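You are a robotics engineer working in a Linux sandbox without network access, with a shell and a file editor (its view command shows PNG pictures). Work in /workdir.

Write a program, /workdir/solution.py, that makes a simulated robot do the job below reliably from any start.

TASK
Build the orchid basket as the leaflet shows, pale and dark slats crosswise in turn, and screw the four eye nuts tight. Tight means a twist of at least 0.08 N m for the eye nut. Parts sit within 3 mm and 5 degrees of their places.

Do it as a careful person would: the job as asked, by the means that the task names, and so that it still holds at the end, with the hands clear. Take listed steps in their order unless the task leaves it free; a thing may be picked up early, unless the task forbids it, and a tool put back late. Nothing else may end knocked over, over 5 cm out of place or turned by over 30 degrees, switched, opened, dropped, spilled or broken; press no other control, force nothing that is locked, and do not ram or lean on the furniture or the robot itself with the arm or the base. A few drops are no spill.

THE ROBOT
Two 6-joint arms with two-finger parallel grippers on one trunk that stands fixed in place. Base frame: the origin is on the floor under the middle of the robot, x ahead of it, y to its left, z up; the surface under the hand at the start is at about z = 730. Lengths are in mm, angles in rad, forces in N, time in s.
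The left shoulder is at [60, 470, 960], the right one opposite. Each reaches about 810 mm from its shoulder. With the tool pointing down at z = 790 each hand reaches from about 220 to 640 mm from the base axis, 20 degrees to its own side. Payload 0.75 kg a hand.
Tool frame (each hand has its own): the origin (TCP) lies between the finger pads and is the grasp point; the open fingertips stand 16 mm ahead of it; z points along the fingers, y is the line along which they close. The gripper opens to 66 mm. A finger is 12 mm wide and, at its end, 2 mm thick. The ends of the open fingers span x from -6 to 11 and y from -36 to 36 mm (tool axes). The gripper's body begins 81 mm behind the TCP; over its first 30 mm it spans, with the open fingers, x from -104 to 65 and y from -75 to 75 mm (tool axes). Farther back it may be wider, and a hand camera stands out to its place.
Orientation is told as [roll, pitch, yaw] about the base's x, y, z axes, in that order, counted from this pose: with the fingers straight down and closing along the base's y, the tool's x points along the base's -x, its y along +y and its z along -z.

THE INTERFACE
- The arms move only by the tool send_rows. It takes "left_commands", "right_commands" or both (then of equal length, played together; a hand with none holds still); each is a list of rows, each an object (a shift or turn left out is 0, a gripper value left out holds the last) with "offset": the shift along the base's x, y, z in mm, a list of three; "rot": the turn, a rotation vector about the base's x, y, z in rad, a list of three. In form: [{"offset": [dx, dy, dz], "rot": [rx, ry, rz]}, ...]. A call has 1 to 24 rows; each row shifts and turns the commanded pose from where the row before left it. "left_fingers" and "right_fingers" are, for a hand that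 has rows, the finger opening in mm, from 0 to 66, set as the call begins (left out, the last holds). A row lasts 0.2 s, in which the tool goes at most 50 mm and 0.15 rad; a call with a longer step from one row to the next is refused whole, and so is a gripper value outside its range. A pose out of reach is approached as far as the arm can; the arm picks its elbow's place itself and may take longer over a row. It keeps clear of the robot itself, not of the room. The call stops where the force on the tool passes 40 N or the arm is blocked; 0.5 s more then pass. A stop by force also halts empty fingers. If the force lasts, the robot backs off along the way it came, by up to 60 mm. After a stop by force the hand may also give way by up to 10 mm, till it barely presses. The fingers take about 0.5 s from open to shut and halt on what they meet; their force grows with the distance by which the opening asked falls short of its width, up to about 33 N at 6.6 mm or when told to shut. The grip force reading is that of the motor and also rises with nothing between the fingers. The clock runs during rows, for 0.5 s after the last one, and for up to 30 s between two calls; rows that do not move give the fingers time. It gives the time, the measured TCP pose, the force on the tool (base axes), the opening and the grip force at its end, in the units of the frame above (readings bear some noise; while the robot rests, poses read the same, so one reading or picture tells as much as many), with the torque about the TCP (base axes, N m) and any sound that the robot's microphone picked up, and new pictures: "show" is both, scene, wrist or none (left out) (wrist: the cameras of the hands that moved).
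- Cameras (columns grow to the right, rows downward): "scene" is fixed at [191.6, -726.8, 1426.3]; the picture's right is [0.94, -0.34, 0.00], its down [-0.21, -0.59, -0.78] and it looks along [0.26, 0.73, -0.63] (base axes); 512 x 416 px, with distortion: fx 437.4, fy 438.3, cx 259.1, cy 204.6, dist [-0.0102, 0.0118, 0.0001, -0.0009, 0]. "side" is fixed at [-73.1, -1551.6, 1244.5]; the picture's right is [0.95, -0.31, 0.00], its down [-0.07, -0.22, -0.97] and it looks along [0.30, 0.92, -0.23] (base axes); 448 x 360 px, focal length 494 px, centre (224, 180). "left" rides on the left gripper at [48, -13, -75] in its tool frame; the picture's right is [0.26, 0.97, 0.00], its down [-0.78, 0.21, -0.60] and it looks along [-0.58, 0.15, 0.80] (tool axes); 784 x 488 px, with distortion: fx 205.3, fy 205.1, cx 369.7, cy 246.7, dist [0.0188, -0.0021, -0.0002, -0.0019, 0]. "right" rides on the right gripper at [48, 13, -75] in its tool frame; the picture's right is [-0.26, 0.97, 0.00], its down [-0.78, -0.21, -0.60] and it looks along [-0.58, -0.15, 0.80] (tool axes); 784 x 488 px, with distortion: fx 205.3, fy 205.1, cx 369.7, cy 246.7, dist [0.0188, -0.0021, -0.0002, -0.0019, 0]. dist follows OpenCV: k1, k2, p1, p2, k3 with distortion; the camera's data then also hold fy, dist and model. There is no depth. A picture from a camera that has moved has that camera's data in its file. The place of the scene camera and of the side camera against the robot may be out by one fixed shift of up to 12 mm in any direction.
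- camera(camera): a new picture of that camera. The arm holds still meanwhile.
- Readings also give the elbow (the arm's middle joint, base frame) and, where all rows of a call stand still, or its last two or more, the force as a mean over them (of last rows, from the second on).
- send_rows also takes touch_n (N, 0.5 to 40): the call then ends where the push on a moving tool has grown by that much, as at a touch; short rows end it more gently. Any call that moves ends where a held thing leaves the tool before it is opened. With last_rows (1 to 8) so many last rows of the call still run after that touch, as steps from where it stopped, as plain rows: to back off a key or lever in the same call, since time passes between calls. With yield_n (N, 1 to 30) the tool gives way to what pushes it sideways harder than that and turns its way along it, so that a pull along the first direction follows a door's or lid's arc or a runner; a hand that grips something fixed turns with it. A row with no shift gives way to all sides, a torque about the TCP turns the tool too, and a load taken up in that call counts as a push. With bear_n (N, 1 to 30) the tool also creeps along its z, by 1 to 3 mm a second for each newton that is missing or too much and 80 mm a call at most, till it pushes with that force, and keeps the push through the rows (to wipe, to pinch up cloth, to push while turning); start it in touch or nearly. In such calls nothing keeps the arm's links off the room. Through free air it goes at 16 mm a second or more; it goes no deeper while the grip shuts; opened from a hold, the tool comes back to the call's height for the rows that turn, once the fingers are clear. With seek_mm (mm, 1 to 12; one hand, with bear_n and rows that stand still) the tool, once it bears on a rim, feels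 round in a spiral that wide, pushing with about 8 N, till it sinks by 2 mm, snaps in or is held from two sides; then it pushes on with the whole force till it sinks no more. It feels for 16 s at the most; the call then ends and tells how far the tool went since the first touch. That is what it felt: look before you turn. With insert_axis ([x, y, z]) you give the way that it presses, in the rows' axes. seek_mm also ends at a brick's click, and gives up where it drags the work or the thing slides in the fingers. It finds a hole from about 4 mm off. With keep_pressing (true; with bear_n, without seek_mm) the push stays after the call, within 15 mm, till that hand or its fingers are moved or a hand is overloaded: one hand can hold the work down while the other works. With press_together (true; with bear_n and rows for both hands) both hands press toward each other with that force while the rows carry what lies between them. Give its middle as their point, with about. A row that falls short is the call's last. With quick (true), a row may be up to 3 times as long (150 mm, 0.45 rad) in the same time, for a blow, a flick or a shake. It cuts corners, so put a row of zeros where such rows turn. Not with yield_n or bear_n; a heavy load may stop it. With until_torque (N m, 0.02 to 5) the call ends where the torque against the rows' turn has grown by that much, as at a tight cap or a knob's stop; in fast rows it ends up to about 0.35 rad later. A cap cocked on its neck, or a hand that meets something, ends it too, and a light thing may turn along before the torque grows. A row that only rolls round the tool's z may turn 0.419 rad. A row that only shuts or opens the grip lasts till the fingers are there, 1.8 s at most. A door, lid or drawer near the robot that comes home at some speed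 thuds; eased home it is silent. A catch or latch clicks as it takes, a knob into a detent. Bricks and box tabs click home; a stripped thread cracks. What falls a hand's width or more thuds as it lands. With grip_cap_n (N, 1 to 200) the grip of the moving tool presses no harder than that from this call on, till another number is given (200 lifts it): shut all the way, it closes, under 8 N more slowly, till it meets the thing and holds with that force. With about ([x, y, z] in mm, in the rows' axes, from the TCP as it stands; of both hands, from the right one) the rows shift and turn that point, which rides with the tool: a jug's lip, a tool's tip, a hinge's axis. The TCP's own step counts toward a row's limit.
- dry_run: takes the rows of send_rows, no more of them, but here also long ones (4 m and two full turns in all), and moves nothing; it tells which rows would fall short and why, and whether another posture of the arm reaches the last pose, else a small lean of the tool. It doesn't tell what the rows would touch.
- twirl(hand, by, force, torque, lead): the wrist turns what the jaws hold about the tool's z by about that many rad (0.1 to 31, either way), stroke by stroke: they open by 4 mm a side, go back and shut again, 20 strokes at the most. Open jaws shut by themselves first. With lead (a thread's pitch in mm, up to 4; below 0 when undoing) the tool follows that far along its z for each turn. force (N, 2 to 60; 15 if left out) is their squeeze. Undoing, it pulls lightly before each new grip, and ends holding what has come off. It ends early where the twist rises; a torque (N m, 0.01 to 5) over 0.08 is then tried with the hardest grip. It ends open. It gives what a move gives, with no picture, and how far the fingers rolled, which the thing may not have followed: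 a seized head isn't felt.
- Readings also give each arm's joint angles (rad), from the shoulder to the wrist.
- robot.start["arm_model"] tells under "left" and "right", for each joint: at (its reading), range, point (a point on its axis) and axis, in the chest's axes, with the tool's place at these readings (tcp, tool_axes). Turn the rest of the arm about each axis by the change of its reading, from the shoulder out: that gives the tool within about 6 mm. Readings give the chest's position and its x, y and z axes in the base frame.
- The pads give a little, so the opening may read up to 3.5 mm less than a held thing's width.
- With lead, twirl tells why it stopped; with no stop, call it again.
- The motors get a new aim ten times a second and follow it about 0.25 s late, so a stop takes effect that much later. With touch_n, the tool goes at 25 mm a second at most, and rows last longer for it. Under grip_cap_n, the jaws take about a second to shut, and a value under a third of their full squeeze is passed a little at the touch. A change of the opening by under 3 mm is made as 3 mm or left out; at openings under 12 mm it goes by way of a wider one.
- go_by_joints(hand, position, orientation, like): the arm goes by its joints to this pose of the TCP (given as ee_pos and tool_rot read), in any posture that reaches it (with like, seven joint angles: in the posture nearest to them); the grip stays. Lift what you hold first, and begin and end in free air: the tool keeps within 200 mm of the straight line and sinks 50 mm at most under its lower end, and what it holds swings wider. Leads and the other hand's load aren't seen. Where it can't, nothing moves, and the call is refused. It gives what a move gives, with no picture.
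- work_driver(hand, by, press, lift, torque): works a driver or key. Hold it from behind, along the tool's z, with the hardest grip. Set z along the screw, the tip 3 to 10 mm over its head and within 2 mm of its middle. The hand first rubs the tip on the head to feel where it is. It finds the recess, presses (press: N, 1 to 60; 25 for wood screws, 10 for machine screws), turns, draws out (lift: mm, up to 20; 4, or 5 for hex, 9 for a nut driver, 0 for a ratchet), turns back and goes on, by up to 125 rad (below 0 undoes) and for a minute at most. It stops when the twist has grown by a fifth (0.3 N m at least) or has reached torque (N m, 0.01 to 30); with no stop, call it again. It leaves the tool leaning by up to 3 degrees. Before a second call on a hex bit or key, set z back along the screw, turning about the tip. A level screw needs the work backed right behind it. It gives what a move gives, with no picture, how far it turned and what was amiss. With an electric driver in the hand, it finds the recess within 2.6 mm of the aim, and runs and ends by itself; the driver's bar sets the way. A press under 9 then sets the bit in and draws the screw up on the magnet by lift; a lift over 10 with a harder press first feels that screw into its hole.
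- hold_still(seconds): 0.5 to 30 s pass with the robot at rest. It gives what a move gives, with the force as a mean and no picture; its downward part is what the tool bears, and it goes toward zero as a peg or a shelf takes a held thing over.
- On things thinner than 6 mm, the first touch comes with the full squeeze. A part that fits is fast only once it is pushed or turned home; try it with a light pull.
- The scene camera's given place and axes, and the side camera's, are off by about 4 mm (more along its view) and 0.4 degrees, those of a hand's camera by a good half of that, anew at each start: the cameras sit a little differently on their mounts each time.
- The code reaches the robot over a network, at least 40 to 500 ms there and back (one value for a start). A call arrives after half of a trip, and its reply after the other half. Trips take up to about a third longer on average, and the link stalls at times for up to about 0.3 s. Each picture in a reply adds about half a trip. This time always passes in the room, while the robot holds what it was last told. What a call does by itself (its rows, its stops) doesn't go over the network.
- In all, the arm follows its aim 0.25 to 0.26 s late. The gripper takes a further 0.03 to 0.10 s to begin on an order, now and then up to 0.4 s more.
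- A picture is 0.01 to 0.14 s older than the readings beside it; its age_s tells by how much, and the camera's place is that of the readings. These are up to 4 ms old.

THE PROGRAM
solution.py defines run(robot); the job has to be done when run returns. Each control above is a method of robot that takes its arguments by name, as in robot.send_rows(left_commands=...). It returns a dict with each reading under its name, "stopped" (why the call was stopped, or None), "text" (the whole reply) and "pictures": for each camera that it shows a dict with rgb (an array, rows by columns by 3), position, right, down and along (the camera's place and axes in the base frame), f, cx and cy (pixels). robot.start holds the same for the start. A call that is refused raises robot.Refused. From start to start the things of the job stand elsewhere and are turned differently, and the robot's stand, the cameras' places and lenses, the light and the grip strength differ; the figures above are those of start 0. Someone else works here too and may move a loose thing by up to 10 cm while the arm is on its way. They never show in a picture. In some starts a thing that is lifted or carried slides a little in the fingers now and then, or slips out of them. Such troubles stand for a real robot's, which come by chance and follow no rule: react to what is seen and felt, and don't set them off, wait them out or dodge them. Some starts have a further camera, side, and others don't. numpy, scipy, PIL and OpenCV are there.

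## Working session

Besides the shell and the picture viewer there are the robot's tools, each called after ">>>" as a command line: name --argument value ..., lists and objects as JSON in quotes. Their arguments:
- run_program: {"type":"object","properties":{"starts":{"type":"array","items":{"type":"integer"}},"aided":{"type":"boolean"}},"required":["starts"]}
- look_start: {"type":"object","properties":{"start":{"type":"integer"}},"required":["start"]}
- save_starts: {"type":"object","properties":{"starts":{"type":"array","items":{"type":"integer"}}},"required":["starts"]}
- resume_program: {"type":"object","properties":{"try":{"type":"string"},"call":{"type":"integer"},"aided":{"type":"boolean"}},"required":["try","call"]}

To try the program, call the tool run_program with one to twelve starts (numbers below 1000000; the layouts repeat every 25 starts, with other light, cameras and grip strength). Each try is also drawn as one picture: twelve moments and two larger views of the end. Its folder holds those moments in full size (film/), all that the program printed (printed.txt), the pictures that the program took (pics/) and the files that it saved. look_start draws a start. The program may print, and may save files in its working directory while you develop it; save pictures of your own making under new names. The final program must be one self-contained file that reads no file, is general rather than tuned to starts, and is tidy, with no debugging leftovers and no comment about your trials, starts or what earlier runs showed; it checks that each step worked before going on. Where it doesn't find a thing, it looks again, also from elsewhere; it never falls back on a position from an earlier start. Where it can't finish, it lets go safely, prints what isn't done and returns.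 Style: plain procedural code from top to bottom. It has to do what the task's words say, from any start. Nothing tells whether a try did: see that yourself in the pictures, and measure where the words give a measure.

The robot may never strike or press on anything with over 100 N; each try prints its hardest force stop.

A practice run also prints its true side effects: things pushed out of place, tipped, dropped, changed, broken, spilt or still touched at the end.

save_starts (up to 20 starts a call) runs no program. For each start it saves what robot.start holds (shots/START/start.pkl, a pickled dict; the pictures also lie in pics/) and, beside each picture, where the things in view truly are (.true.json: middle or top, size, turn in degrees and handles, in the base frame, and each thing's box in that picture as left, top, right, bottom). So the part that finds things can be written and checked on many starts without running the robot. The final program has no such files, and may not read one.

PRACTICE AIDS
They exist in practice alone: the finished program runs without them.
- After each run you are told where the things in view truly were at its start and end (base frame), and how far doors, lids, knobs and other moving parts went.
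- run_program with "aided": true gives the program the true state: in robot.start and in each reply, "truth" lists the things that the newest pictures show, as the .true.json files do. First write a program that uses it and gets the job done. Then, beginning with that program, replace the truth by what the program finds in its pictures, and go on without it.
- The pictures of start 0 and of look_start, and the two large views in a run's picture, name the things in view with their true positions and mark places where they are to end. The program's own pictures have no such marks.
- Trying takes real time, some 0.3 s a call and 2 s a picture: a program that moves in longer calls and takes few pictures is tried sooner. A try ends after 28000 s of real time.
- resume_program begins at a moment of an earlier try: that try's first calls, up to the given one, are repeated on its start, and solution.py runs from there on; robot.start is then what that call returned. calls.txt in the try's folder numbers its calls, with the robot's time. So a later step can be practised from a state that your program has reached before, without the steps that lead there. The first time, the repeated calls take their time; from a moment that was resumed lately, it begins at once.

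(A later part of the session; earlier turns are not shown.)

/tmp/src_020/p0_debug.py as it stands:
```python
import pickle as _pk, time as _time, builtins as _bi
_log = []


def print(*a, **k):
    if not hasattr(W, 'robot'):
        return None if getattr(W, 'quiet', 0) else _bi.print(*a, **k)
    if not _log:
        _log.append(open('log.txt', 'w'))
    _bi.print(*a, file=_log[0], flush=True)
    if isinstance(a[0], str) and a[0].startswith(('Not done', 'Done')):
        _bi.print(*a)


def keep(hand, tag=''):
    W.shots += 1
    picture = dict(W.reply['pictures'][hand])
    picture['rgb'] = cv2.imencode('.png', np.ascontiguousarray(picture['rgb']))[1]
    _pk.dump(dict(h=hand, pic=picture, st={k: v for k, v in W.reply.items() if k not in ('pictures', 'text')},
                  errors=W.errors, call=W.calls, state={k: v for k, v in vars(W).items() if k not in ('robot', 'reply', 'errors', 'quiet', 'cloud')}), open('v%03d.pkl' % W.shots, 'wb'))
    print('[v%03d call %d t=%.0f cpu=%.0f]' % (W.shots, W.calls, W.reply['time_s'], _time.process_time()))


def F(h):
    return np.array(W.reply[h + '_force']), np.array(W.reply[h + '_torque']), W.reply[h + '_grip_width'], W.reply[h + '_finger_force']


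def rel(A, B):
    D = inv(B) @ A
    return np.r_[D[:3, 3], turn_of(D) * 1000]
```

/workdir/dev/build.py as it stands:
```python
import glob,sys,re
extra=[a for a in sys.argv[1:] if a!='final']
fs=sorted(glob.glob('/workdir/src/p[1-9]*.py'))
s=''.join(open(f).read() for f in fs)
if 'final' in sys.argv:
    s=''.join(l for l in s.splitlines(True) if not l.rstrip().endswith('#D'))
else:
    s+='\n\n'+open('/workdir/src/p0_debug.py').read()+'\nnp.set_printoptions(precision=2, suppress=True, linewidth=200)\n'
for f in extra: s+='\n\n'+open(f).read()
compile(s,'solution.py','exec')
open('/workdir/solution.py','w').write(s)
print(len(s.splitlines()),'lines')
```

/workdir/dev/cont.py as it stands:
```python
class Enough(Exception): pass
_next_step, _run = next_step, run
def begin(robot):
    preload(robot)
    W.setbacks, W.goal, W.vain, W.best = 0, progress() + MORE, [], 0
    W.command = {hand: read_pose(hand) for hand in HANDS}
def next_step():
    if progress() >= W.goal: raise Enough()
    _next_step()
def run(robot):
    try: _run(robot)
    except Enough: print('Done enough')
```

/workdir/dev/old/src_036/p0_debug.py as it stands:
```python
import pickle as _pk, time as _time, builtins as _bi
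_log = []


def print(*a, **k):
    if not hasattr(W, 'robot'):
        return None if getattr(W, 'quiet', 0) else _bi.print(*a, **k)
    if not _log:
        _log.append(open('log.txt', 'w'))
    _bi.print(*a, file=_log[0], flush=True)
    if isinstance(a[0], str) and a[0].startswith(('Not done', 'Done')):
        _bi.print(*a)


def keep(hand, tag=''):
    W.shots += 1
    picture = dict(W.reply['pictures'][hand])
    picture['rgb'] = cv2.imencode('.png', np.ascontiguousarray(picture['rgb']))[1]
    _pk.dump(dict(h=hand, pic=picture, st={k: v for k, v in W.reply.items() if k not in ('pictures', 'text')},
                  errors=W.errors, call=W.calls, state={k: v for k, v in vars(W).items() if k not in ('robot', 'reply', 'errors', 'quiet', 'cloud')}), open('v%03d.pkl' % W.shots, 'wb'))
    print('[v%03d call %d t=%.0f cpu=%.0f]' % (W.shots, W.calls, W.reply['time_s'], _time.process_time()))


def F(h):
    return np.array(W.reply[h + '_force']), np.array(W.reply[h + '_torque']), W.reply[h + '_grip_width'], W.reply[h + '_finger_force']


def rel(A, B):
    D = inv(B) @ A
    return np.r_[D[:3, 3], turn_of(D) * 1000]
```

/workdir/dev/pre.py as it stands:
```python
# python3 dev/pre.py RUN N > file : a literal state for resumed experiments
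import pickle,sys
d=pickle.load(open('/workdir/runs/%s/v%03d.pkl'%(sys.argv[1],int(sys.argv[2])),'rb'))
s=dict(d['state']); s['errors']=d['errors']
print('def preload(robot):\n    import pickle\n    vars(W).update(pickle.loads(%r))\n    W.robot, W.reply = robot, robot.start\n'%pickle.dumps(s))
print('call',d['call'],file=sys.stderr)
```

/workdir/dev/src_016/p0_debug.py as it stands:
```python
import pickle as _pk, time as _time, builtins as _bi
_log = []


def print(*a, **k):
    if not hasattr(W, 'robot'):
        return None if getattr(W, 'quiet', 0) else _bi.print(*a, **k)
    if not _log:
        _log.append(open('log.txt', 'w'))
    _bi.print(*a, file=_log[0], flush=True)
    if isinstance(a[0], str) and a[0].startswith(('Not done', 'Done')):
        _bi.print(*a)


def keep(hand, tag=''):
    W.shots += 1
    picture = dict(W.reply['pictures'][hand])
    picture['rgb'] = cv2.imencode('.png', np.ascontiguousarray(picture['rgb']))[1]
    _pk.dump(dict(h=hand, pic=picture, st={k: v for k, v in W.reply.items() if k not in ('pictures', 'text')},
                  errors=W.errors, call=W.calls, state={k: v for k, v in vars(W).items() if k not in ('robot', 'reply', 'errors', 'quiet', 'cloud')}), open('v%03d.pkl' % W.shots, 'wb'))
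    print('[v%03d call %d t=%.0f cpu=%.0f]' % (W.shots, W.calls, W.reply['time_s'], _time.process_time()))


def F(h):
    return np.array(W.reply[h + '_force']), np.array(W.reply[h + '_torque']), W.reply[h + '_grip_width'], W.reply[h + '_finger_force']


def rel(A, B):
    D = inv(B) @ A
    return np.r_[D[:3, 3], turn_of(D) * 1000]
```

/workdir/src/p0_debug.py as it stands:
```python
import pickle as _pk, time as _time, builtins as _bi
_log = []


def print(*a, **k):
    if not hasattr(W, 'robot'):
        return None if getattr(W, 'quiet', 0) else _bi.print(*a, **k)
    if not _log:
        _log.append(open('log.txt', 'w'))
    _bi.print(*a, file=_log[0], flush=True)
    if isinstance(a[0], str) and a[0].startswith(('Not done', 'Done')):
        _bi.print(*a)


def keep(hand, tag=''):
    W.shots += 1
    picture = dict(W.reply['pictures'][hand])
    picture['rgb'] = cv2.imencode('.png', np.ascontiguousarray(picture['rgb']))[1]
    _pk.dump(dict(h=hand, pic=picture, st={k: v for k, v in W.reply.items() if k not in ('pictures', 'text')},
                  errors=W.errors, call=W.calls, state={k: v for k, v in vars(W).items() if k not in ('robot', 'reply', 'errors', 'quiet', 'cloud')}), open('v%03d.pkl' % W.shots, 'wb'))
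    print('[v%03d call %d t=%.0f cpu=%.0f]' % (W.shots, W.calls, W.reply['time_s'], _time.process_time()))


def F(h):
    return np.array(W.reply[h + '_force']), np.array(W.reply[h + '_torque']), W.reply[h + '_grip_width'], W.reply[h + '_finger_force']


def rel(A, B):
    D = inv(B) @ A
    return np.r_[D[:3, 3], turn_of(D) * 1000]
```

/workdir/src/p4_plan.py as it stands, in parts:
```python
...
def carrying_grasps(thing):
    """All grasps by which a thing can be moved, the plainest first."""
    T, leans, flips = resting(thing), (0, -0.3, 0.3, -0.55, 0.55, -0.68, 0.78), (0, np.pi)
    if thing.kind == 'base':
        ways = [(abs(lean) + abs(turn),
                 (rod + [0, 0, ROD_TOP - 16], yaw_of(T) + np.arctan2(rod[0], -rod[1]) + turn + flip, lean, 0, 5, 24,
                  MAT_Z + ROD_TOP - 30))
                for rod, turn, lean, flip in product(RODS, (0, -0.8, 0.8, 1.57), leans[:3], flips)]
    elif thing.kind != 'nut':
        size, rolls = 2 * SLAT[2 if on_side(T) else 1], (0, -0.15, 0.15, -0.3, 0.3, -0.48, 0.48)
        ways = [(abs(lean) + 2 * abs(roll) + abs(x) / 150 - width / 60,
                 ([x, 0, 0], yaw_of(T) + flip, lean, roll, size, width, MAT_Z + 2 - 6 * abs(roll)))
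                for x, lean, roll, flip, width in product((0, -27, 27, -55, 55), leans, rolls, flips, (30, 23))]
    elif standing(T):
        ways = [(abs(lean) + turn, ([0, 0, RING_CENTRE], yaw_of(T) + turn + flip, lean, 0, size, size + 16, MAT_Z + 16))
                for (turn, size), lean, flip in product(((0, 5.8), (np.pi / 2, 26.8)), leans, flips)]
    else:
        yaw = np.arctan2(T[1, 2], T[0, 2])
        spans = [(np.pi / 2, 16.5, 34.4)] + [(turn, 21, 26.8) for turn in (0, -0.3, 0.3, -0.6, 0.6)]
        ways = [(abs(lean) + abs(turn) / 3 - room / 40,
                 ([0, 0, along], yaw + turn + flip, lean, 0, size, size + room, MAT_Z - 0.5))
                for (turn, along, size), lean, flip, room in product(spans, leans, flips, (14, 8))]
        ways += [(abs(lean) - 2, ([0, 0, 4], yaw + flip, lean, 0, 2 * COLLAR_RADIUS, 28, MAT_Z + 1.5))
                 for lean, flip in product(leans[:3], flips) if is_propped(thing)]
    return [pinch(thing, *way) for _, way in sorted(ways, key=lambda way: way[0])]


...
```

```bash
cd /workdir; grep -v "^\[v\|^  go\|^pale\|^nut\|settle\|  fits" runs/038_start94/log.txt | cut -c1-200 | head -110
```

```text
basket [368.04 224.23 738.94] [-0. -0.  1.] 0.742054352832796
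seated 0.0 [ 0.56 -0.62 -0.36  0.56 -0.35 -0.13] 0.64
seated 15.0 [ 0.56 -0.61 -0.33  0.56 -0.34 -0.11] 0.63
seated 30.0 [ 0.27 -1.42 20.99  0.17 -1.15 15.57] 0.21
seated 45.0 [ 0.28 -1.52 44.3   0.18 -0.36 39.06] 0.18
seated 60.0 [-1.41 -1.25 60.23 -1.99 -1.15 47.27] 0.17
seated 75.0 [ 0.02 -0.44 71.29 -0.05 -0.97 75.54] 0.21
seated 90.0 [ 0.61 -0.7  88.6   0.51 -0.89 93.74] 0.09
dark [570.72 261.76 745.81] -0.0 [-0.  0.  1.] [1.99]
dark [569.9  217.99 745.82] -0.0 [-0. -0.  1.] [2.]
dark [ 521.83 -379.95  745.68] 0.0 [-0. -0.  1.] [1.89]
dark [570.8  305.4  745.87] -0.01 [0. 0. 1.] [1.86]
dark [ 522.14 -115.99  746.02] -0.0 [-0.  0.  1.] [1.79]
== pick left dark [569.9  217.99 746.  ] lean 0.0 [-27.   0.  11.]
sight dark [569.94 218.1  746.32] [ 0.04  0.11  0.32 -0.3   0.03 -1.13] 1.16
sight dark [569.94 218.28 745.85] [-0.    0.18 -0.47  0.24  0.04 -0.23] 1.18
closed [-0.83  0.16 -0.08] [ 0.73 -0.54  0.86 -0.84 -1.95  6.35] (array([1.6, 0.6, 6.4]), array([0.16, 0.23, 0.01]), 14.7, 33.1)
== slat 5
held dark [ -0.     0.11   1.24   2.03 -10.22   1.11] 0.84 (array([10.9, -5. , -2.1]), array([0.19, 0.15, 0.01]), 14.7, 33.0)
sight base [368.08 224.03 738.58] [ 0.21  0.03 -0.42 -0.15  0.59  0.78] 0.82
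lag -0.09111257189135813 [ 1.6 -0.5  4.4]
held dark [-0.3   0.01 -2.53 -0.06 63.58 -4.01] 0.9 (array([ 1.7, -1.1,  3.7]), array([0.09, 0.25, 0.01]), 14.7, 33.1)
sight base [367.96 224.14 738.71] [-0.11 -0.11  0.13  0.54 -0.35  0.26] 0.85
gaps [-1.01 -0.26 -1.41 -0.57] [ -8.27 -18.92]
lowered 15.0 [-0.91  1.48  0.86  1.73 -0.02  2.55] (array([ 0.7, -1. ,  4.1]), array([ 0.17,  0.27, -0.03]), 14.7, 32.2)
seated 0 [ 0.12  1.01 -0.79  0.08 -0.33 -4.23] 0.28
TROUBLE a slat is not in its seat 267 
basket [367.84 223.23 739.02] [-0.  0.  1.] 0.750996015936255
seated 0.0 [ -1.67   0.25  -0.69  -3.43  -1.75 -23.05] 0.43
seated 15.0 [-0.03  0.95 -1.78 -0.2   0.55  5.19] 0.28
seated 30.0 [-0.5   0.1  20.26 -0.51  0.05 19.03] 0.22
seated 45.0 [ 0.07  0.61 43.34  0.07  0.28 41.94] 0.18
seated 60.0 [ 1.7  -0.2  43.34  0.72  0.2  60.09] 0.15
seated 75.0 [-0.49 -0.17 70.43 -0.5   0.35 71.96] 0.12
seated 90.0 [-0.47 -1.4  91.89 -0.54 -0.81 96.22] 0.08
dark [570.66 261.78 745.63] -0.0 [0. 0. 1.] [1.99]
dark [ 521.93 -380.04  745.69] -0.0 [-0. -0.  1.] [1.89]
dark [570.73 305.42 745.7 ] -0.01 [ 0. -0.  1.] [1.89]
dark [ 522.12 -116.04  746.  ] -0.0 [-0.  0.  1.] [1.75]
stray [431.74 222.03 776.87   0.11   0.99   0.  ]
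dark [432.43 224.31 773.47] 1.46 [-0.01  0.01  1.  ] [0.82 1.37 0.67 0.71]
plan work dark [432.43 224.31] [393.94 -16.58]
== pick left dark [432.43 224.31 773.47] lean 0 [58.  0. 11.]
sight dark [432.13 223.95 774.24] [ -0.39   0.27   0.77 -13.14  -5.75   0.4 ] 0.69
sight dark [432.29 223.55 774.58] [-0.39 -0.21  0.34  6.99  0.45 -0.78] 0.6
closed [-0.52 -1.58 -0.38] [ 0.88  1.53  0.96 -4.95 -1.82  4.23] (array([-1.3,  0.6,  5.8]), array([0.23, 0.2 , 0.01]), 14.7, 32.7)
on rod
STOP 302 stopped in row 9 (left hand): the held thing left the tool; the commanded pose is now the measured one
TROUBLE a move was stopped 302 
basket [366.16 224.83 738.93] [ 0. -0.  1.] 0.7317294598275079
seated 0.0 [ -1.38   0.15  -0.33  -1.87  -1.33 -12.06] 0.49
seated 15.0 [ 0.01  0.39 -0.31 -0.25  1.24  8.17] 0.37
seated 30.0 [-0.77 -0.26 19.8  -0.84 -0.39 15.27] 0.17
seated 45.0 [-0.64 -1.63 40.96 -0.65 -1.71 42.43] 0.15
seated 60.0 [-1.03  0.66 47.8  -1.04  0.55 48.62] 0.11
seated 75.0 [ 1.2   0.24 80.64  1.15  0.   76.92] 0.12
seated 90.0 [-0.25 -2.1  93.45 -0.29 -1.41 96.48] 0.08
dark [ 522.09 -379.93  745.84] -0.0 [ 0. -0.  1.] [1.91]
dark [570.64 261.6  745.9 ] -0.0 [-0. -0.  1.] [2.]
dark [570.75 305.43 745.78] -0.01 [-0.  0.  1.] [1.97]
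dark [ 522.06 -116.13  745.91] -0.0 [-0.  0.  1.] [1.69]
stray [425.51 226.84 777.18   0.13   0.99   0.  ]
dark [426.83 228.09 773.55] 1.44 [-0.    0.01  1.  ] [0.72 1.44 1.22 0.73]
plan work dark [426.83 228.09] [454.13  31.18]
== pick left dark [426.83 228.09 773.55] lean -0.3 [-6.07  1.86 12.33]
sight dark [427.01 227.8  773.38] [-0.26 -0.23 -0.17 -4.84 -7.28  1.38] 0.74
sight dark [427.   228.08 772.87] [ 0.27  0.05 -0.51 -6.87  3.52 -0.91] 0.76
closed [-0.26  0.12 -0.25] [ 0.07 -0.75  1.02  0.45 -0.47  3.52] (array([ 1.5, -2.3,  7.2]), array([0.06, 0.4 , 0.12]), 15.0, 32.7)
on rod
== put [454.13  31.18 746.  ] -0.0
held dark [-0.11 -0.1   0.88 -1.77  3.36 -3.05] 0.95 (array([-2.4,  4.6,  3. ]), array([0.11, 0.12, 0.03]), 14.7, 32.9)
down [ 0.87 -0.53 -1.23 -2.79  2.82 -1.21] (array([ 1.5, -1.6,  3.5]), array([0.17, 0.17, 0.08]), 14.7, 33.0)
sight dark [454.09  31.46 745.77] [-0.04  0.27 -0.23  0.52 -0.11 -3.29] 1.17
basket [364.45 226.27 738.97] [-0. -0.  1.] 0.9015047879616963
seated 0.0 [ 0.55  0.4  -8.05  0.36 -0.24 -0.58] 0.3
seated 15.0 [ 0.1   0.94 11.52  0.08  0.6   9.34] 0.27
seated 30.0 [ 1.22  1.96 23.13  1.22  0.86 24.3 ] 0.19
seated 45.0 [-1.29  0.47 37.73 -1.36 -0.4  33.31] 0.13
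seated 60.0 [ 0.73 -0.05 55.46  0.69  0.2  51.95] 0.12
seated 75.0 [ 1.6   1.13 79.9   1.59  0.71 81.64] 0.1
seated 90.0 [-1.24  0.87 87.73 -1.37  0.97 81.6 ] 0.09
dark [ 522.08 -379.89  745.83] -0.0 [-0.  0.  1.] [1.92]
dark [570.68 261.52 745.86] -0.01 [ 0. -0.  1.] [2.]
dark [570.77 305.27 745.83] -0.01 [-0.  0.  1.] [1.99]
dark [454.16  31.64 745.96] -0.01 [-0.  0.  1.] [1.89]
dark [ 522.13 -116.    745.91] -0.0 [-0.  0.  1.] [1.71]
== pick left dark [454.16  31.64 746.  ] lean 0.0 [-27.   0.  11.]
sight dark [454.06  31.84 746.11] [-0.11  0.2   0.11 -0.47  0.28 -0.71] 1.19
sight dark [454.05  31.83 745.62] [-0.01 -0.01 -0.49  0.31 -0.12  0.03] 1.2
closed [-0.33  0.47  0.2 ] [ 0.02 -0.58  1.   -4.33  0.25 -0.64] (array([-0.4,  3. ,  6.2]), array([-0.04,  0.11, -0.02]), 14.7, 33.0)
== slat 5
held dark [-0.18  0.22  1.84  2.2  -6.62 -1.38] 0.86 (array([11.8, -7.4, -0.2]), array([0.2 , 0.24, 0.03]), 14.7, 32.7)
sight base [365.03 226.56 739.13] [-0.26  0.6   0.13 -0.48 -1.71 -0.02] 0.83
lag -0.7791716336201944 [ 2.3 -0.2  4.1]
held dark [ -0.06  -0.03   1.26   1.67 -12.43  -1.65] 0.86 (array([ 1.4, -0.5,  4.7]), array([0.13, 0.24, 0.03]), 14.7, 32.5)
sight base [365.53 226.62 739.37] [-0.04  0.5   0.24  0.03  0.55 -1.49] 0.82
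gaps [ 0.07 -0.98  0.06 -0.78] [-10.69  -9.98]
lowered 13.0 [-0.83  0.52  0.43 -6.58 -0.03  1.13] (array([ 1.1, -0.9,  4.2]), array([0.15, 0.26, 0.07]), 14.7, 32.7)
seated 0 [ 0.58  0.55  0.3   0.57  0.59 -0.91] 0.71
Done enough
```

```bash
cd /workdir; python3 dev/pre.py 036_start91 362 > /tmp/pre.py; echo "MORE = 1" >> /tmp/pre.py; python3 dev/build.py /tmp/pre.py dev/cont.py; grep "^\[v394\|^\[v443\|^\[v411" runs/036_start91/log.txt
```

```text
2051 lines
[v394 call 1417 t=2674 cpu=270]
[v411 call 1455 t=2796 cpu=292]
[v443 call 1519 t=3022 cpu=338]call 1348
```

>>> resume_program --try "036_start91" --call 1348

```text
start 91: the program ran to its end; ended at 2761 s after 105 calls; force stops 0; side effects: none; picture: runs/039_start91/film.png
truly, at the start (base frame, mm): basket base middle [490.0, 130.0, 798.0], turned -90.0 degrees; pale slat middle [411.0, 286.0, 746.0], turned 0.0 degrees; pale slat middle [520.0, -103.0, 746.0], turned 0.0 degrees; pale slat middle [520.0, 451.0, 746.0], turned 0.0 degrees; pale slat middle [357.0, 130.0, 746.0], turned -90.0 degrees; dark slat middle [520.0, -15.0, 746.0], turned 0.0 degrees; dark slat middle [520.0, 407.0, 746.0], turned 0.0 degrees; pale slat middle [346.0, -247.0, 746.0], turned 67.0 degrees; pale slat middle [520.0, 495.0, 746.0], turned 0.0 degrees; dark slat middle [313.0, 130.0, 746.0], turned -90.0 degrees; dark slat middle [520.0, 363.0, 746.0], turned 0.0 degrees; pale slat middle [520.0, -191.0, 746.0], turned 0.0 degrees; pale slat middle [520.0, 539.0, 746.0], turned 0.0 degrees; dark slat middle [520.0, 319.0, 746.0], turned 0.0 degrees; dark slat middle [520.0, -279.0, 746.0], turned 0.0 degrees; pale slat middle [520.0, -147.0, 746.0], turned 0.0 degrees
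truly, at the end (base frame, mm): basket base middle [366.0, 213.0, 798.0], turned -102.0 degrees; pale slat middle [361.0, 189.0, 760.0], turned 168.0 degrees; pale slat middle [351.0, 142.0, 788.0], turned -12.0 degrees; pale slat middle [380.0, 283.0, 760.0], turned -12.0 degrees; pale slat middle [371.0, 236.0, 760.0], turned -12.0 degrees; dark slat middle [436.0, 198.0, 802.0], turned -102.0 degrees; dark slat middle [295.0, 227.0, 802.0], turned -102.0 degrees; pale slat middle [352.0, 142.0, 844.0], turned 168.0 degrees; pale slat middle [351.0, 142.0, 760.0], turned -12.0 degrees; dark slat middle [437.0, 198.0, 830.0], turned -102.0 degrees; dark slat middle [436.0, 198.0, 774.0], turned -102.0 degrees; pale slat middle [351.0, 142.0, 816.0], turned 168.0 degrees; pale slat middle [381.0, 283.0, 788.0], turned -12.0 degrees; dark slat middle [295.0, 228.0, 774.0], turned -102.0 degrees; dark slat middle [296.0, 227.0, 830.0], turned 78.0 degrees; pale slat middle [381.0, 283.0, 816.0], turned -12.0 degrees
Done enough
```

```bash
cd /workdir; grep -v "^\[v\|^  go\|^pale\|settle\|  fits" runs/039_start91/log.txt | cut -c1-200 | head -60;  python3 dev/pre.py 036_start91 411 > /tmp/pre.py; echo "MORE = 1" >> /tmp/pre.py; python3 dev/build.py /tmp/pre.py dev/cont.py
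```

```text
basket [363.29 211.53 737.95] [-0.  0.  1.] 0.8092967818831943
rod 0 0.0
nut [305.83 -94.14 748.99] [-0.93 -0.18 -0.31] 0.89 0.472536
plan work nut [305.83 -94.14] [389.59 -71.89]
== pick left nut [305.83 -94.14 748.99] lean -0.3 [-5.1   9.07 14.31]
sight nut [305.39 -95.31 749.05] [ 1.08  0.19  0.6   0.54  4.49 -1.56] 0.92
sight nut [305.3  -95.02 749.07] [-0.3   0.05  0.02  1.18  1.18 -0.06] 0.91
closed [ 0.75 -0.54 -0.51] [-0.39  0.58  0.88  3.66  0.69  1.35] (array([ 0.3, -2.2,  5.9]), array([0.21, 0.08, 0.04]), 36.3, 22.7)
== put [389.59 -71.89 749.22] -1.56
held nut [ -0.59  -0.2    0.76 -15.48  13.83  -4.91] 0.89 (array([-12.7,  18.3,   1. ]), array([-0.14, -0.15,  0.  ]), 36.3, 23.1)
down [-0.23 -0.02 -0.96  4.28  1.46 -5.19] (array([0.2, 1.9, 6.5]), array([ 0.19,  0.14, -0.04]), 36.3, 22.4)
sight nut [388.66 -70.42 749.28] [-1.47  0.27  0.88 -0.45 39.36 -9.13] 0.91
basket [363.42 211.7  738.06] [-0.  0.  1.] 0.797997644287397
rod 0 0.0
nut [388.65 -68.68 749.54] [-0.97 -0.05 -0.23] 0.89 0.4831665
== pick left nut [388.65 -68.68 749.54] lean 0.78 [-0.46 12.66 22.65]
sight nut [386.07 -69.57 749.32] [  0.76   0.4    2.6    4.95 -15.27   1.47] 0.89
sight nut [384.4  -69.14 748.92] [-0.48  0.    1.7  -6.5   6.68  0.16] 0.87
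closed [-2.58 -3.23 -0.89] [ 2.67  1.27  0.91 -4.72  6.32  9.57] (array([-3.9, 17.4,  6.2]), array([-0.11, -0.03, -0.13]), 27.1, 23.1)
== put [377.01   0.02 739.  ] -1.57
held nut [  1.08  -0.27   0.4   -3.89 -47.54  14.47] 0.87 (array([  3.6, -14.7,  -6.1]), array([0.11, 0.  , 0.2 ]), 27.1, 23.5)
down [ 2.39 -0.46 -2.55 -2.75  3.52 10.72] (array([-2.3,  4.9,  9.2]), array([ 0.18, -0.08,  0.19]), 27.1, 23.0)
sight nut [375.69   1.27 738.99] [-1.25 -1.32 -0.01 -3.27  0.25 60.54] 0.89
== pick left nut [375.69   1.27 738.99] lean 0.0 [ 0.  0. 18.]
sight nut [377.09   1.93 738.99] [-0.58  1.44  0.01  1.69 -1.05 21.22] 0.92
sight nut [376.76   2.46 739.  ] [-0.56 -0.28  0.01 -0.45  0.3   0.37] 0.91
closed [0.54 0.01 0.89] [-0.85  0.21  0.43 -1.41 -1.45  5.87] (array([  7.2, -10.2,   8.7]), array([ 0.25,  0.2 , -0.01]), 15.8, 23.0)
== start nut 0
held nut [  0.09   0.01   0.01 -24.54   1.64 -43.85] 0.89 (array([ 8.6, -6.1, -0.2]), array([ 0.18,  0.09, -0.08]), 15.8, 22.9)
sight base [362.69 211.97 737.11] [-0.11 -0.77 -1.89 -2.18  7.02  0.46] 0.75
nut gap [-1.15 11.98 27.99] [-0.03  0.    1.  ] [ 0.   -0.01  1.  ]
lag 2.2663374779234573 [-1.3  1.7 16.4]
rolled 1.3383278823309865 (array([ 1.2, -0.1, 15.5]), array([0.16, 0.32, 0.1 ]), 15.8, 23.5)
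pull [-2.24  0.66  6.01] [-0.26  0.32 -0.21] (array([ 4.8, -3.1, -8.7]), array([0.15, 0.23, 0.05]), 15.8, 23.2)
Done enough
2051 linescall 1455
```

>>> resume_program --try "036_start91" --call 1455

```text
start 91: the program ran to its end; ended at 3081 s after 105 calls; force stops 0; side effects: none; picture: runs/040_start91/film.png
truly, at the start (base frame, mm): basket base middle [490.0, 130.0, 798.0], turned -90.0 degrees; pale slat middle [411.0, 286.0, 746.0], turned 0.0 degrees; pale slat middle [520.0, -103.0, 746.0], turned 0.0 degrees; pale slat middle [520.0, 451.0, 746.0], turned 0.0 degrees; pale slat middle [357.0, 130.0, 746.0], turned -90.0 degrees; dark slat middle [520.0, -15.0, 746.0], turned 0.0 degrees; dark slat middle [520.0, 407.0, 746.0], turned 0.0 degrees; pale slat middle [346.0, -247.0, 746.0], turned 67.0 degrees; pale slat middle [520.0, 495.0, 746.0], turned 0.0 degrees; dark slat middle [313.0, 130.0, 746.0], turned -90.0 degrees; dark slat middle [520.0, 363.0, 746.0], turned 0.0 degrees; pale slat middle [520.0, -191.0, 746.0], turned 0.0 degrees; pale slat middle [520.0, 539.0, 746.0], turned 0.0 degrees; dark slat middle [520.0, 319.0, 746.0], turned 0.0 degrees; dark slat middle [520.0, -279.0, 746.0], turned 0.0 degrees; pale slat middle [520.0, -147.0, 746.0], turned 0.0 degrees
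truly, at the end (base frame, mm): basket base middle [368.0, 211.0, 798.0], turned -100.0 degrees; pale slat middle [364.0, 187.0, 760.0], turned 170.0 degrees; pale slat middle [356.0, 140.0, 788.0], turned -10.0 degrees; pale slat middle [381.0, 282.0, 760.0], turned -10.0 degrees; pale slat middle [372.0, 234.0, 760.0], turned -10.0 degrees; dark slat middle [439.0, 198.0, 802.0], turned -100.0 degrees; dark slat middle [297.0, 224.0, 802.0], turned -100.0 degrees; pale slat middle [356.0, 140.0, 844.0], turned 170.0 degrees; pale slat middle [355.0, 140.0, 760.0], turned -10.0 degrees; dark slat middle [440.0, 198.0, 830.0], turned -101.0 degrees; dark slat middle [439.0, 198.0, 774.0], turned -101.0 degrees; pale slat middle [356.0, 140.0, 816.0], turned 170.0 degrees; pale slat middle [381.0, 281.0, 788.0], turned -10.0 degrees; dark slat middle [297.0, 224.0, 774.0], turned -100.0 degrees; dark slat middle [298.0, 223.0, 830.0], turned 80.0 degrees; pale slat middle [382.0, 281.0, 816.0], turned -10.0 degrees
Done enough
```

```bash
cd /workdir; grep -v "^\[v\|^  go\|^pale\|settle\|  fits" runs/040_start91/log.txt | cut -c1-200 | head -20;  python3 dev/pre.py 036_start91 443 > /tmp/pre.py; echo "MORE = 1" >> /tmp/pre.py; python3 dev/build.py /tmp/pre.py dev/cont.py
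```

```text
basket [363.39 211.76 738.16] [-0.  0.  1.] 0.7996443390634262
rod 0 0.0
nut [ 282.55 -108.18  747.03] [-0.88 -0.26 -0.4 ] 0.87 0.4686899
plan work nut [ 282.55 -108.18] [389.59 -71.89]
== pick right nut [ 282.55 -108.18  747.03] lean 0 [ 0.    7.28 -0.85]
sight nut [ 282.65 -106.06  747.01] [-1.98 -0.43 -0.64  0.17  6.88 -2.74] 0.9
sight nut [ 282.57 -105.74  746.94] [-0.32 -0.1   0.01  0.58  5.98 -3.28] 0.89
closed [-0.02  0.45 -0.2 ] [-0.12  0.19  1.01 -1.38 -1.48  0.83] (array([0.2, 3.9, 9. ]), array([-0.31,  0.15,  0.01]), 17.2, 23.3)
== put [389.59 -71.89 749.22] -1.56
held nut [-0.43  1.41  0.93 66.69  1.47 -5.54] 0.88 (array([ -9.9, -11.1,   0.3]), array([ 0.18, -0.24,  0.08]), 17.2, 23.2)
down [-0.83 -0.5  -0.86  2.93  0.5  -3.54] (array([0.8, 1.7, 4.9]), array([-0.25,  0.27, -0.01]), 17.2, 23.0)
sight nut [389.58 -73.7  749.32] [  1.82   0.1    0.    -2.31 -19.52   4.87] 0.88
basket [363.34 211.73 738.1 ] [-0.  0.  1.] 0.8133886255924171
rod 0 0.0
nut [388.12 -75.59 749.43] [-0.97 -0.02 -0.24] 0.89 0.47707132
== pick left nut [388.12 -75.59 749.43] lean 0.78 [-0.46 12.66 22.65]
sight nut [385.51 -76.32 749.37] [  0.69   0.56   2.56   3.76 -14.86   6.76] 0.89
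sight nut [384.01 -76.41 749.03] [ 0.08  0.03  1.53 -5.17 -0.13 -0.74] 0.88
closed [-2.98 -2.76 -0.89] [ 2.55  1.64  0.96 -4.4   0.24  8.81] (array([-4.4, 16.3,  6.7]), array([-0.09,  0.13, -0.05]), 26.7, 22.6)
== put [377.01   0.02 739.  ] -1.57
2051 linescall 1519
```

>>> resume_program --try "036_start91" --call 1519

```text
start 91: the program ran to its end; ended at 3308 s after 105 calls; force stops 0; side effects: none; picture: runs/041_start91/film.png
truly, at the start (base frame, mm): basket base middle [490.0, 130.0, 798.0], turned -90.0 degrees; pale slat middle [411.0, 286.0, 746.0], turned 0.0 degrees; pale slat middle [520.0, -103.0, 746.0], turned 0.0 degrees; pale slat middle [520.0, 451.0, 746.0], turned 0.0 degrees; pale slat middle [357.0, 130.0, 746.0], turned -90.0 degrees; dark slat middle [520.0, -15.0, 746.0], turned 0.0 degrees; dark slat middle [520.0, 407.0, 746.0], turned 0.0 degrees; pale slat middle [346.0, -247.0, 746.0], turned 67.0 degrees; pale slat middle [520.0, 495.0, 746.0], turned 0.0 degrees; dark slat middle [313.0, 130.0, 746.0], turned -90.0 degrees; dark slat middle [520.0, 363.0, 746.0], turned 0.0 degrees; pale slat middle [520.0, -191.0, 746.0], turned 0.0 degrees; pale slat middle [520.0, 539.0, 746.0], turned 0.0 degrees; dark slat middle [520.0, 319.0, 746.0], turned 0.0 degrees; dark slat middle [520.0, -279.0, 746.0], turned 0.0 degrees; pale slat middle [520.0, -147.0, 746.0], turned 0.0 degrees
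truly, at the end (base frame, mm): basket base middle [367.0, 211.0, 798.0], turned -101.0 degrees; pale slat middle [362.0, 188.0, 760.0], turned 169.0 degrees; pale slat middle [353.0, 141.0, 788.0], turned -12.0 degrees; pale slat middle [381.0, 282.0, 760.0], turned -11.0 degrees; pale slat middle [372.0, 235.0, 760.0], turned -12.0 degrees; dark slat middle [437.0, 197.0, 802.0], turned -101.0 degrees; dark slat middle [296.0, 226.0, 802.0], turned -101.0 degrees; pale slat middle [353.0, 141.0, 844.0], turned 169.0 degrees; pale slat middle [353.0, 141.0, 760.0], turned -12.0 degrees; dark slat middle [438.0, 197.0, 830.0], turned -102.0 degrees; dark slat middle [438.0, 198.0, 774.0], turned -102.0 degrees; pale slat middle [353.0, 141.0, 816.0], turned 169.0 degrees; pale slat middle [382.0, 282.0, 788.0], turned -11.0 degrees; dark slat middle [296.0, 226.0, 774.0], turned -101.0 degrees; dark slat middle [297.0, 226.0, 830.0], turned 78.0 degrees; pale slat middle [382.0, 282.0, 816.0], turned -11.0 degrees
Done enough
```

```bash
cd /workdir; grep -v "^\[v\|^  go\|^pale\|settle\|  fits" runs/041_start91/log.txt | cut -c1-200 | head -14; cat dev/dryall.sh; bash dev/dryall.sh 0 0 2>&1 | tail -30
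```

```text
basket [363.16 211.56 738.04] [-0.  0.  1.] 0.8026004728132388
rod 0 0.0
nut [ 271.69 -111.11  740.03] [-0.92 -0.27 -0.28] 0.85 0.44535768
plan work nut [ 271.69 -111.11] [389.59 -71.89]
== pick right nut [ 271.69 -111.11  740.03] lean 0 [ 0.    7.28 -0.85]
sight nut [ 272.21 -107.84  740.04] [-3.02 -0.18 -1.37  0.87 25.73 -7.58] 0.9
sight nut [ 272.04 -107.84  739.97] [ -0.05  -0.02   0.18  -0.98 -16.59   4.34] 0.89
closed [-0.23  0.78  0.25] [ 0.26 -0.84  0.47 -1.19 -3.51 -2.33] (array([-2.1, -4.9,  5.1]), array([ 0.28, -0.1 , -0.01]), 17.2, 23.0)
== put [389.59 -71.89 749.22] -1.56
held nut [  0.5    0.84   0.48  40.82 -64.96   9.  ] 0.89 (array([ -8.1, -10.4,   0.3]), array([ 0.14, -0.24,  0.03]), 17.2, 22.4)
down [-0.45 -0.12 -1.51 -2.04 -5.43  1.5 ] (array([2.4, 2.7, 4.9]), array([-0.26,  0.21, -0.02]), 17.2, 22.7)
sight nut [389.65 -71.46 749.34] [-0.43  0.1  -0.09 -2.46 26.35 -5.6 ] 0.88
basket [363.33 211.7  738.  ] [-0.  0.  1.] 0.7984542211652794
rod 0 0.0
# dev/dryall.sh P SEED
(timeout 560 python3 dev/dry.py $1 $2 0 1 2 3 4 5 6 7 8 9 10 11 12 > /tmp/d1.txt 2>&1 &  timeout 560 python3 dev/dry.py $1 $2 13 14 15 16 17 18 19 20 21 22 23 24 > /tmp/d2.txt 2>&1; wait)
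cat /tmp/d1.txt /tmp/d2.txt | awk '{o=$1" "$2" "$3" "$4; for(i=5;i<=NF;i++) if ($i ~ /^!/) o=o" "$i" "$(i+1)" "$(i+2)" "$(i+3); print o}' | cut -c1-160 | head -30
0 OK 39 13s
1 OK 40 12s
2 OK 40 12s
3 OK 39 12s
4 OK 42 14s
5 OK 41 15s
6 OK 41 9s
7 OK 39 9s
8 OK 39 11s
9 OK 39 13s
10 OK 39 12s
11 OK 38 9s
12 OK 40 8s
13 OK 41 14s
14 OK 39 14s
15 OK 39 11s
16 OK 37 9s
17 OK 40 11s
18 OK 40 11s
19 OK 38 11s
20 OK 40 12s
21 OK 40 13s
22 OK 40 14s
23 OK 40 11s
24 OK 40 10s
```

```bash
cd /workdir; grep -h "^closed" runs/03[016]_*/log.txt runs/029*/log.txt | awk -F, '{print $(NF-1)+0}' | awk '$1>29' | sort -n | tr '\n' ' '; echo; grep -h "^closed" runs/03[016]_*/log.txt runs/029*/log.txt | awk -F, '{print int($(NF-1)+0.5)}' | sort -n | uniq -c | tr '\n' ';'; python3 dev/build.py final; awk 'length>120' solution.py; python3 -m pyflakes solution.py 2>&1 | head
```

```text
36.2 36.4 36.4 36.5 
      5 0;     47 4;      4 5;      1 6;      1 8;      5 9;      3 10;      2 12;      8 13;      2 14;   1258 15;    194 16;     10 17;     24 25;     24 26;    271 27;      3 36;      1 37;1940 lines
python3.13: No module named pyflakes
```

```bash
cd /workdir; sed -i 's/(np.pi \/ 2, 16.5, 34.4)/(np.pi \/ 2, 16.5, 36)/' src/p4_plan.py; grep -n "16.5, 36" src/p4_plan.py; rm -rf dev/old/src_042; cp -r src dev/old/src_042; python3 dev/build.py; df -h /workdir | tail -1
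```

```text
187:        spans = [(np.pi / 2, 16.5, 36)] + [(turn, 21, 26.8) for turn in (0, -0.3, 0.3, -0.6, 0.6)]
2029 lines
/dev/vda        252G   26G   56G  32% /
```

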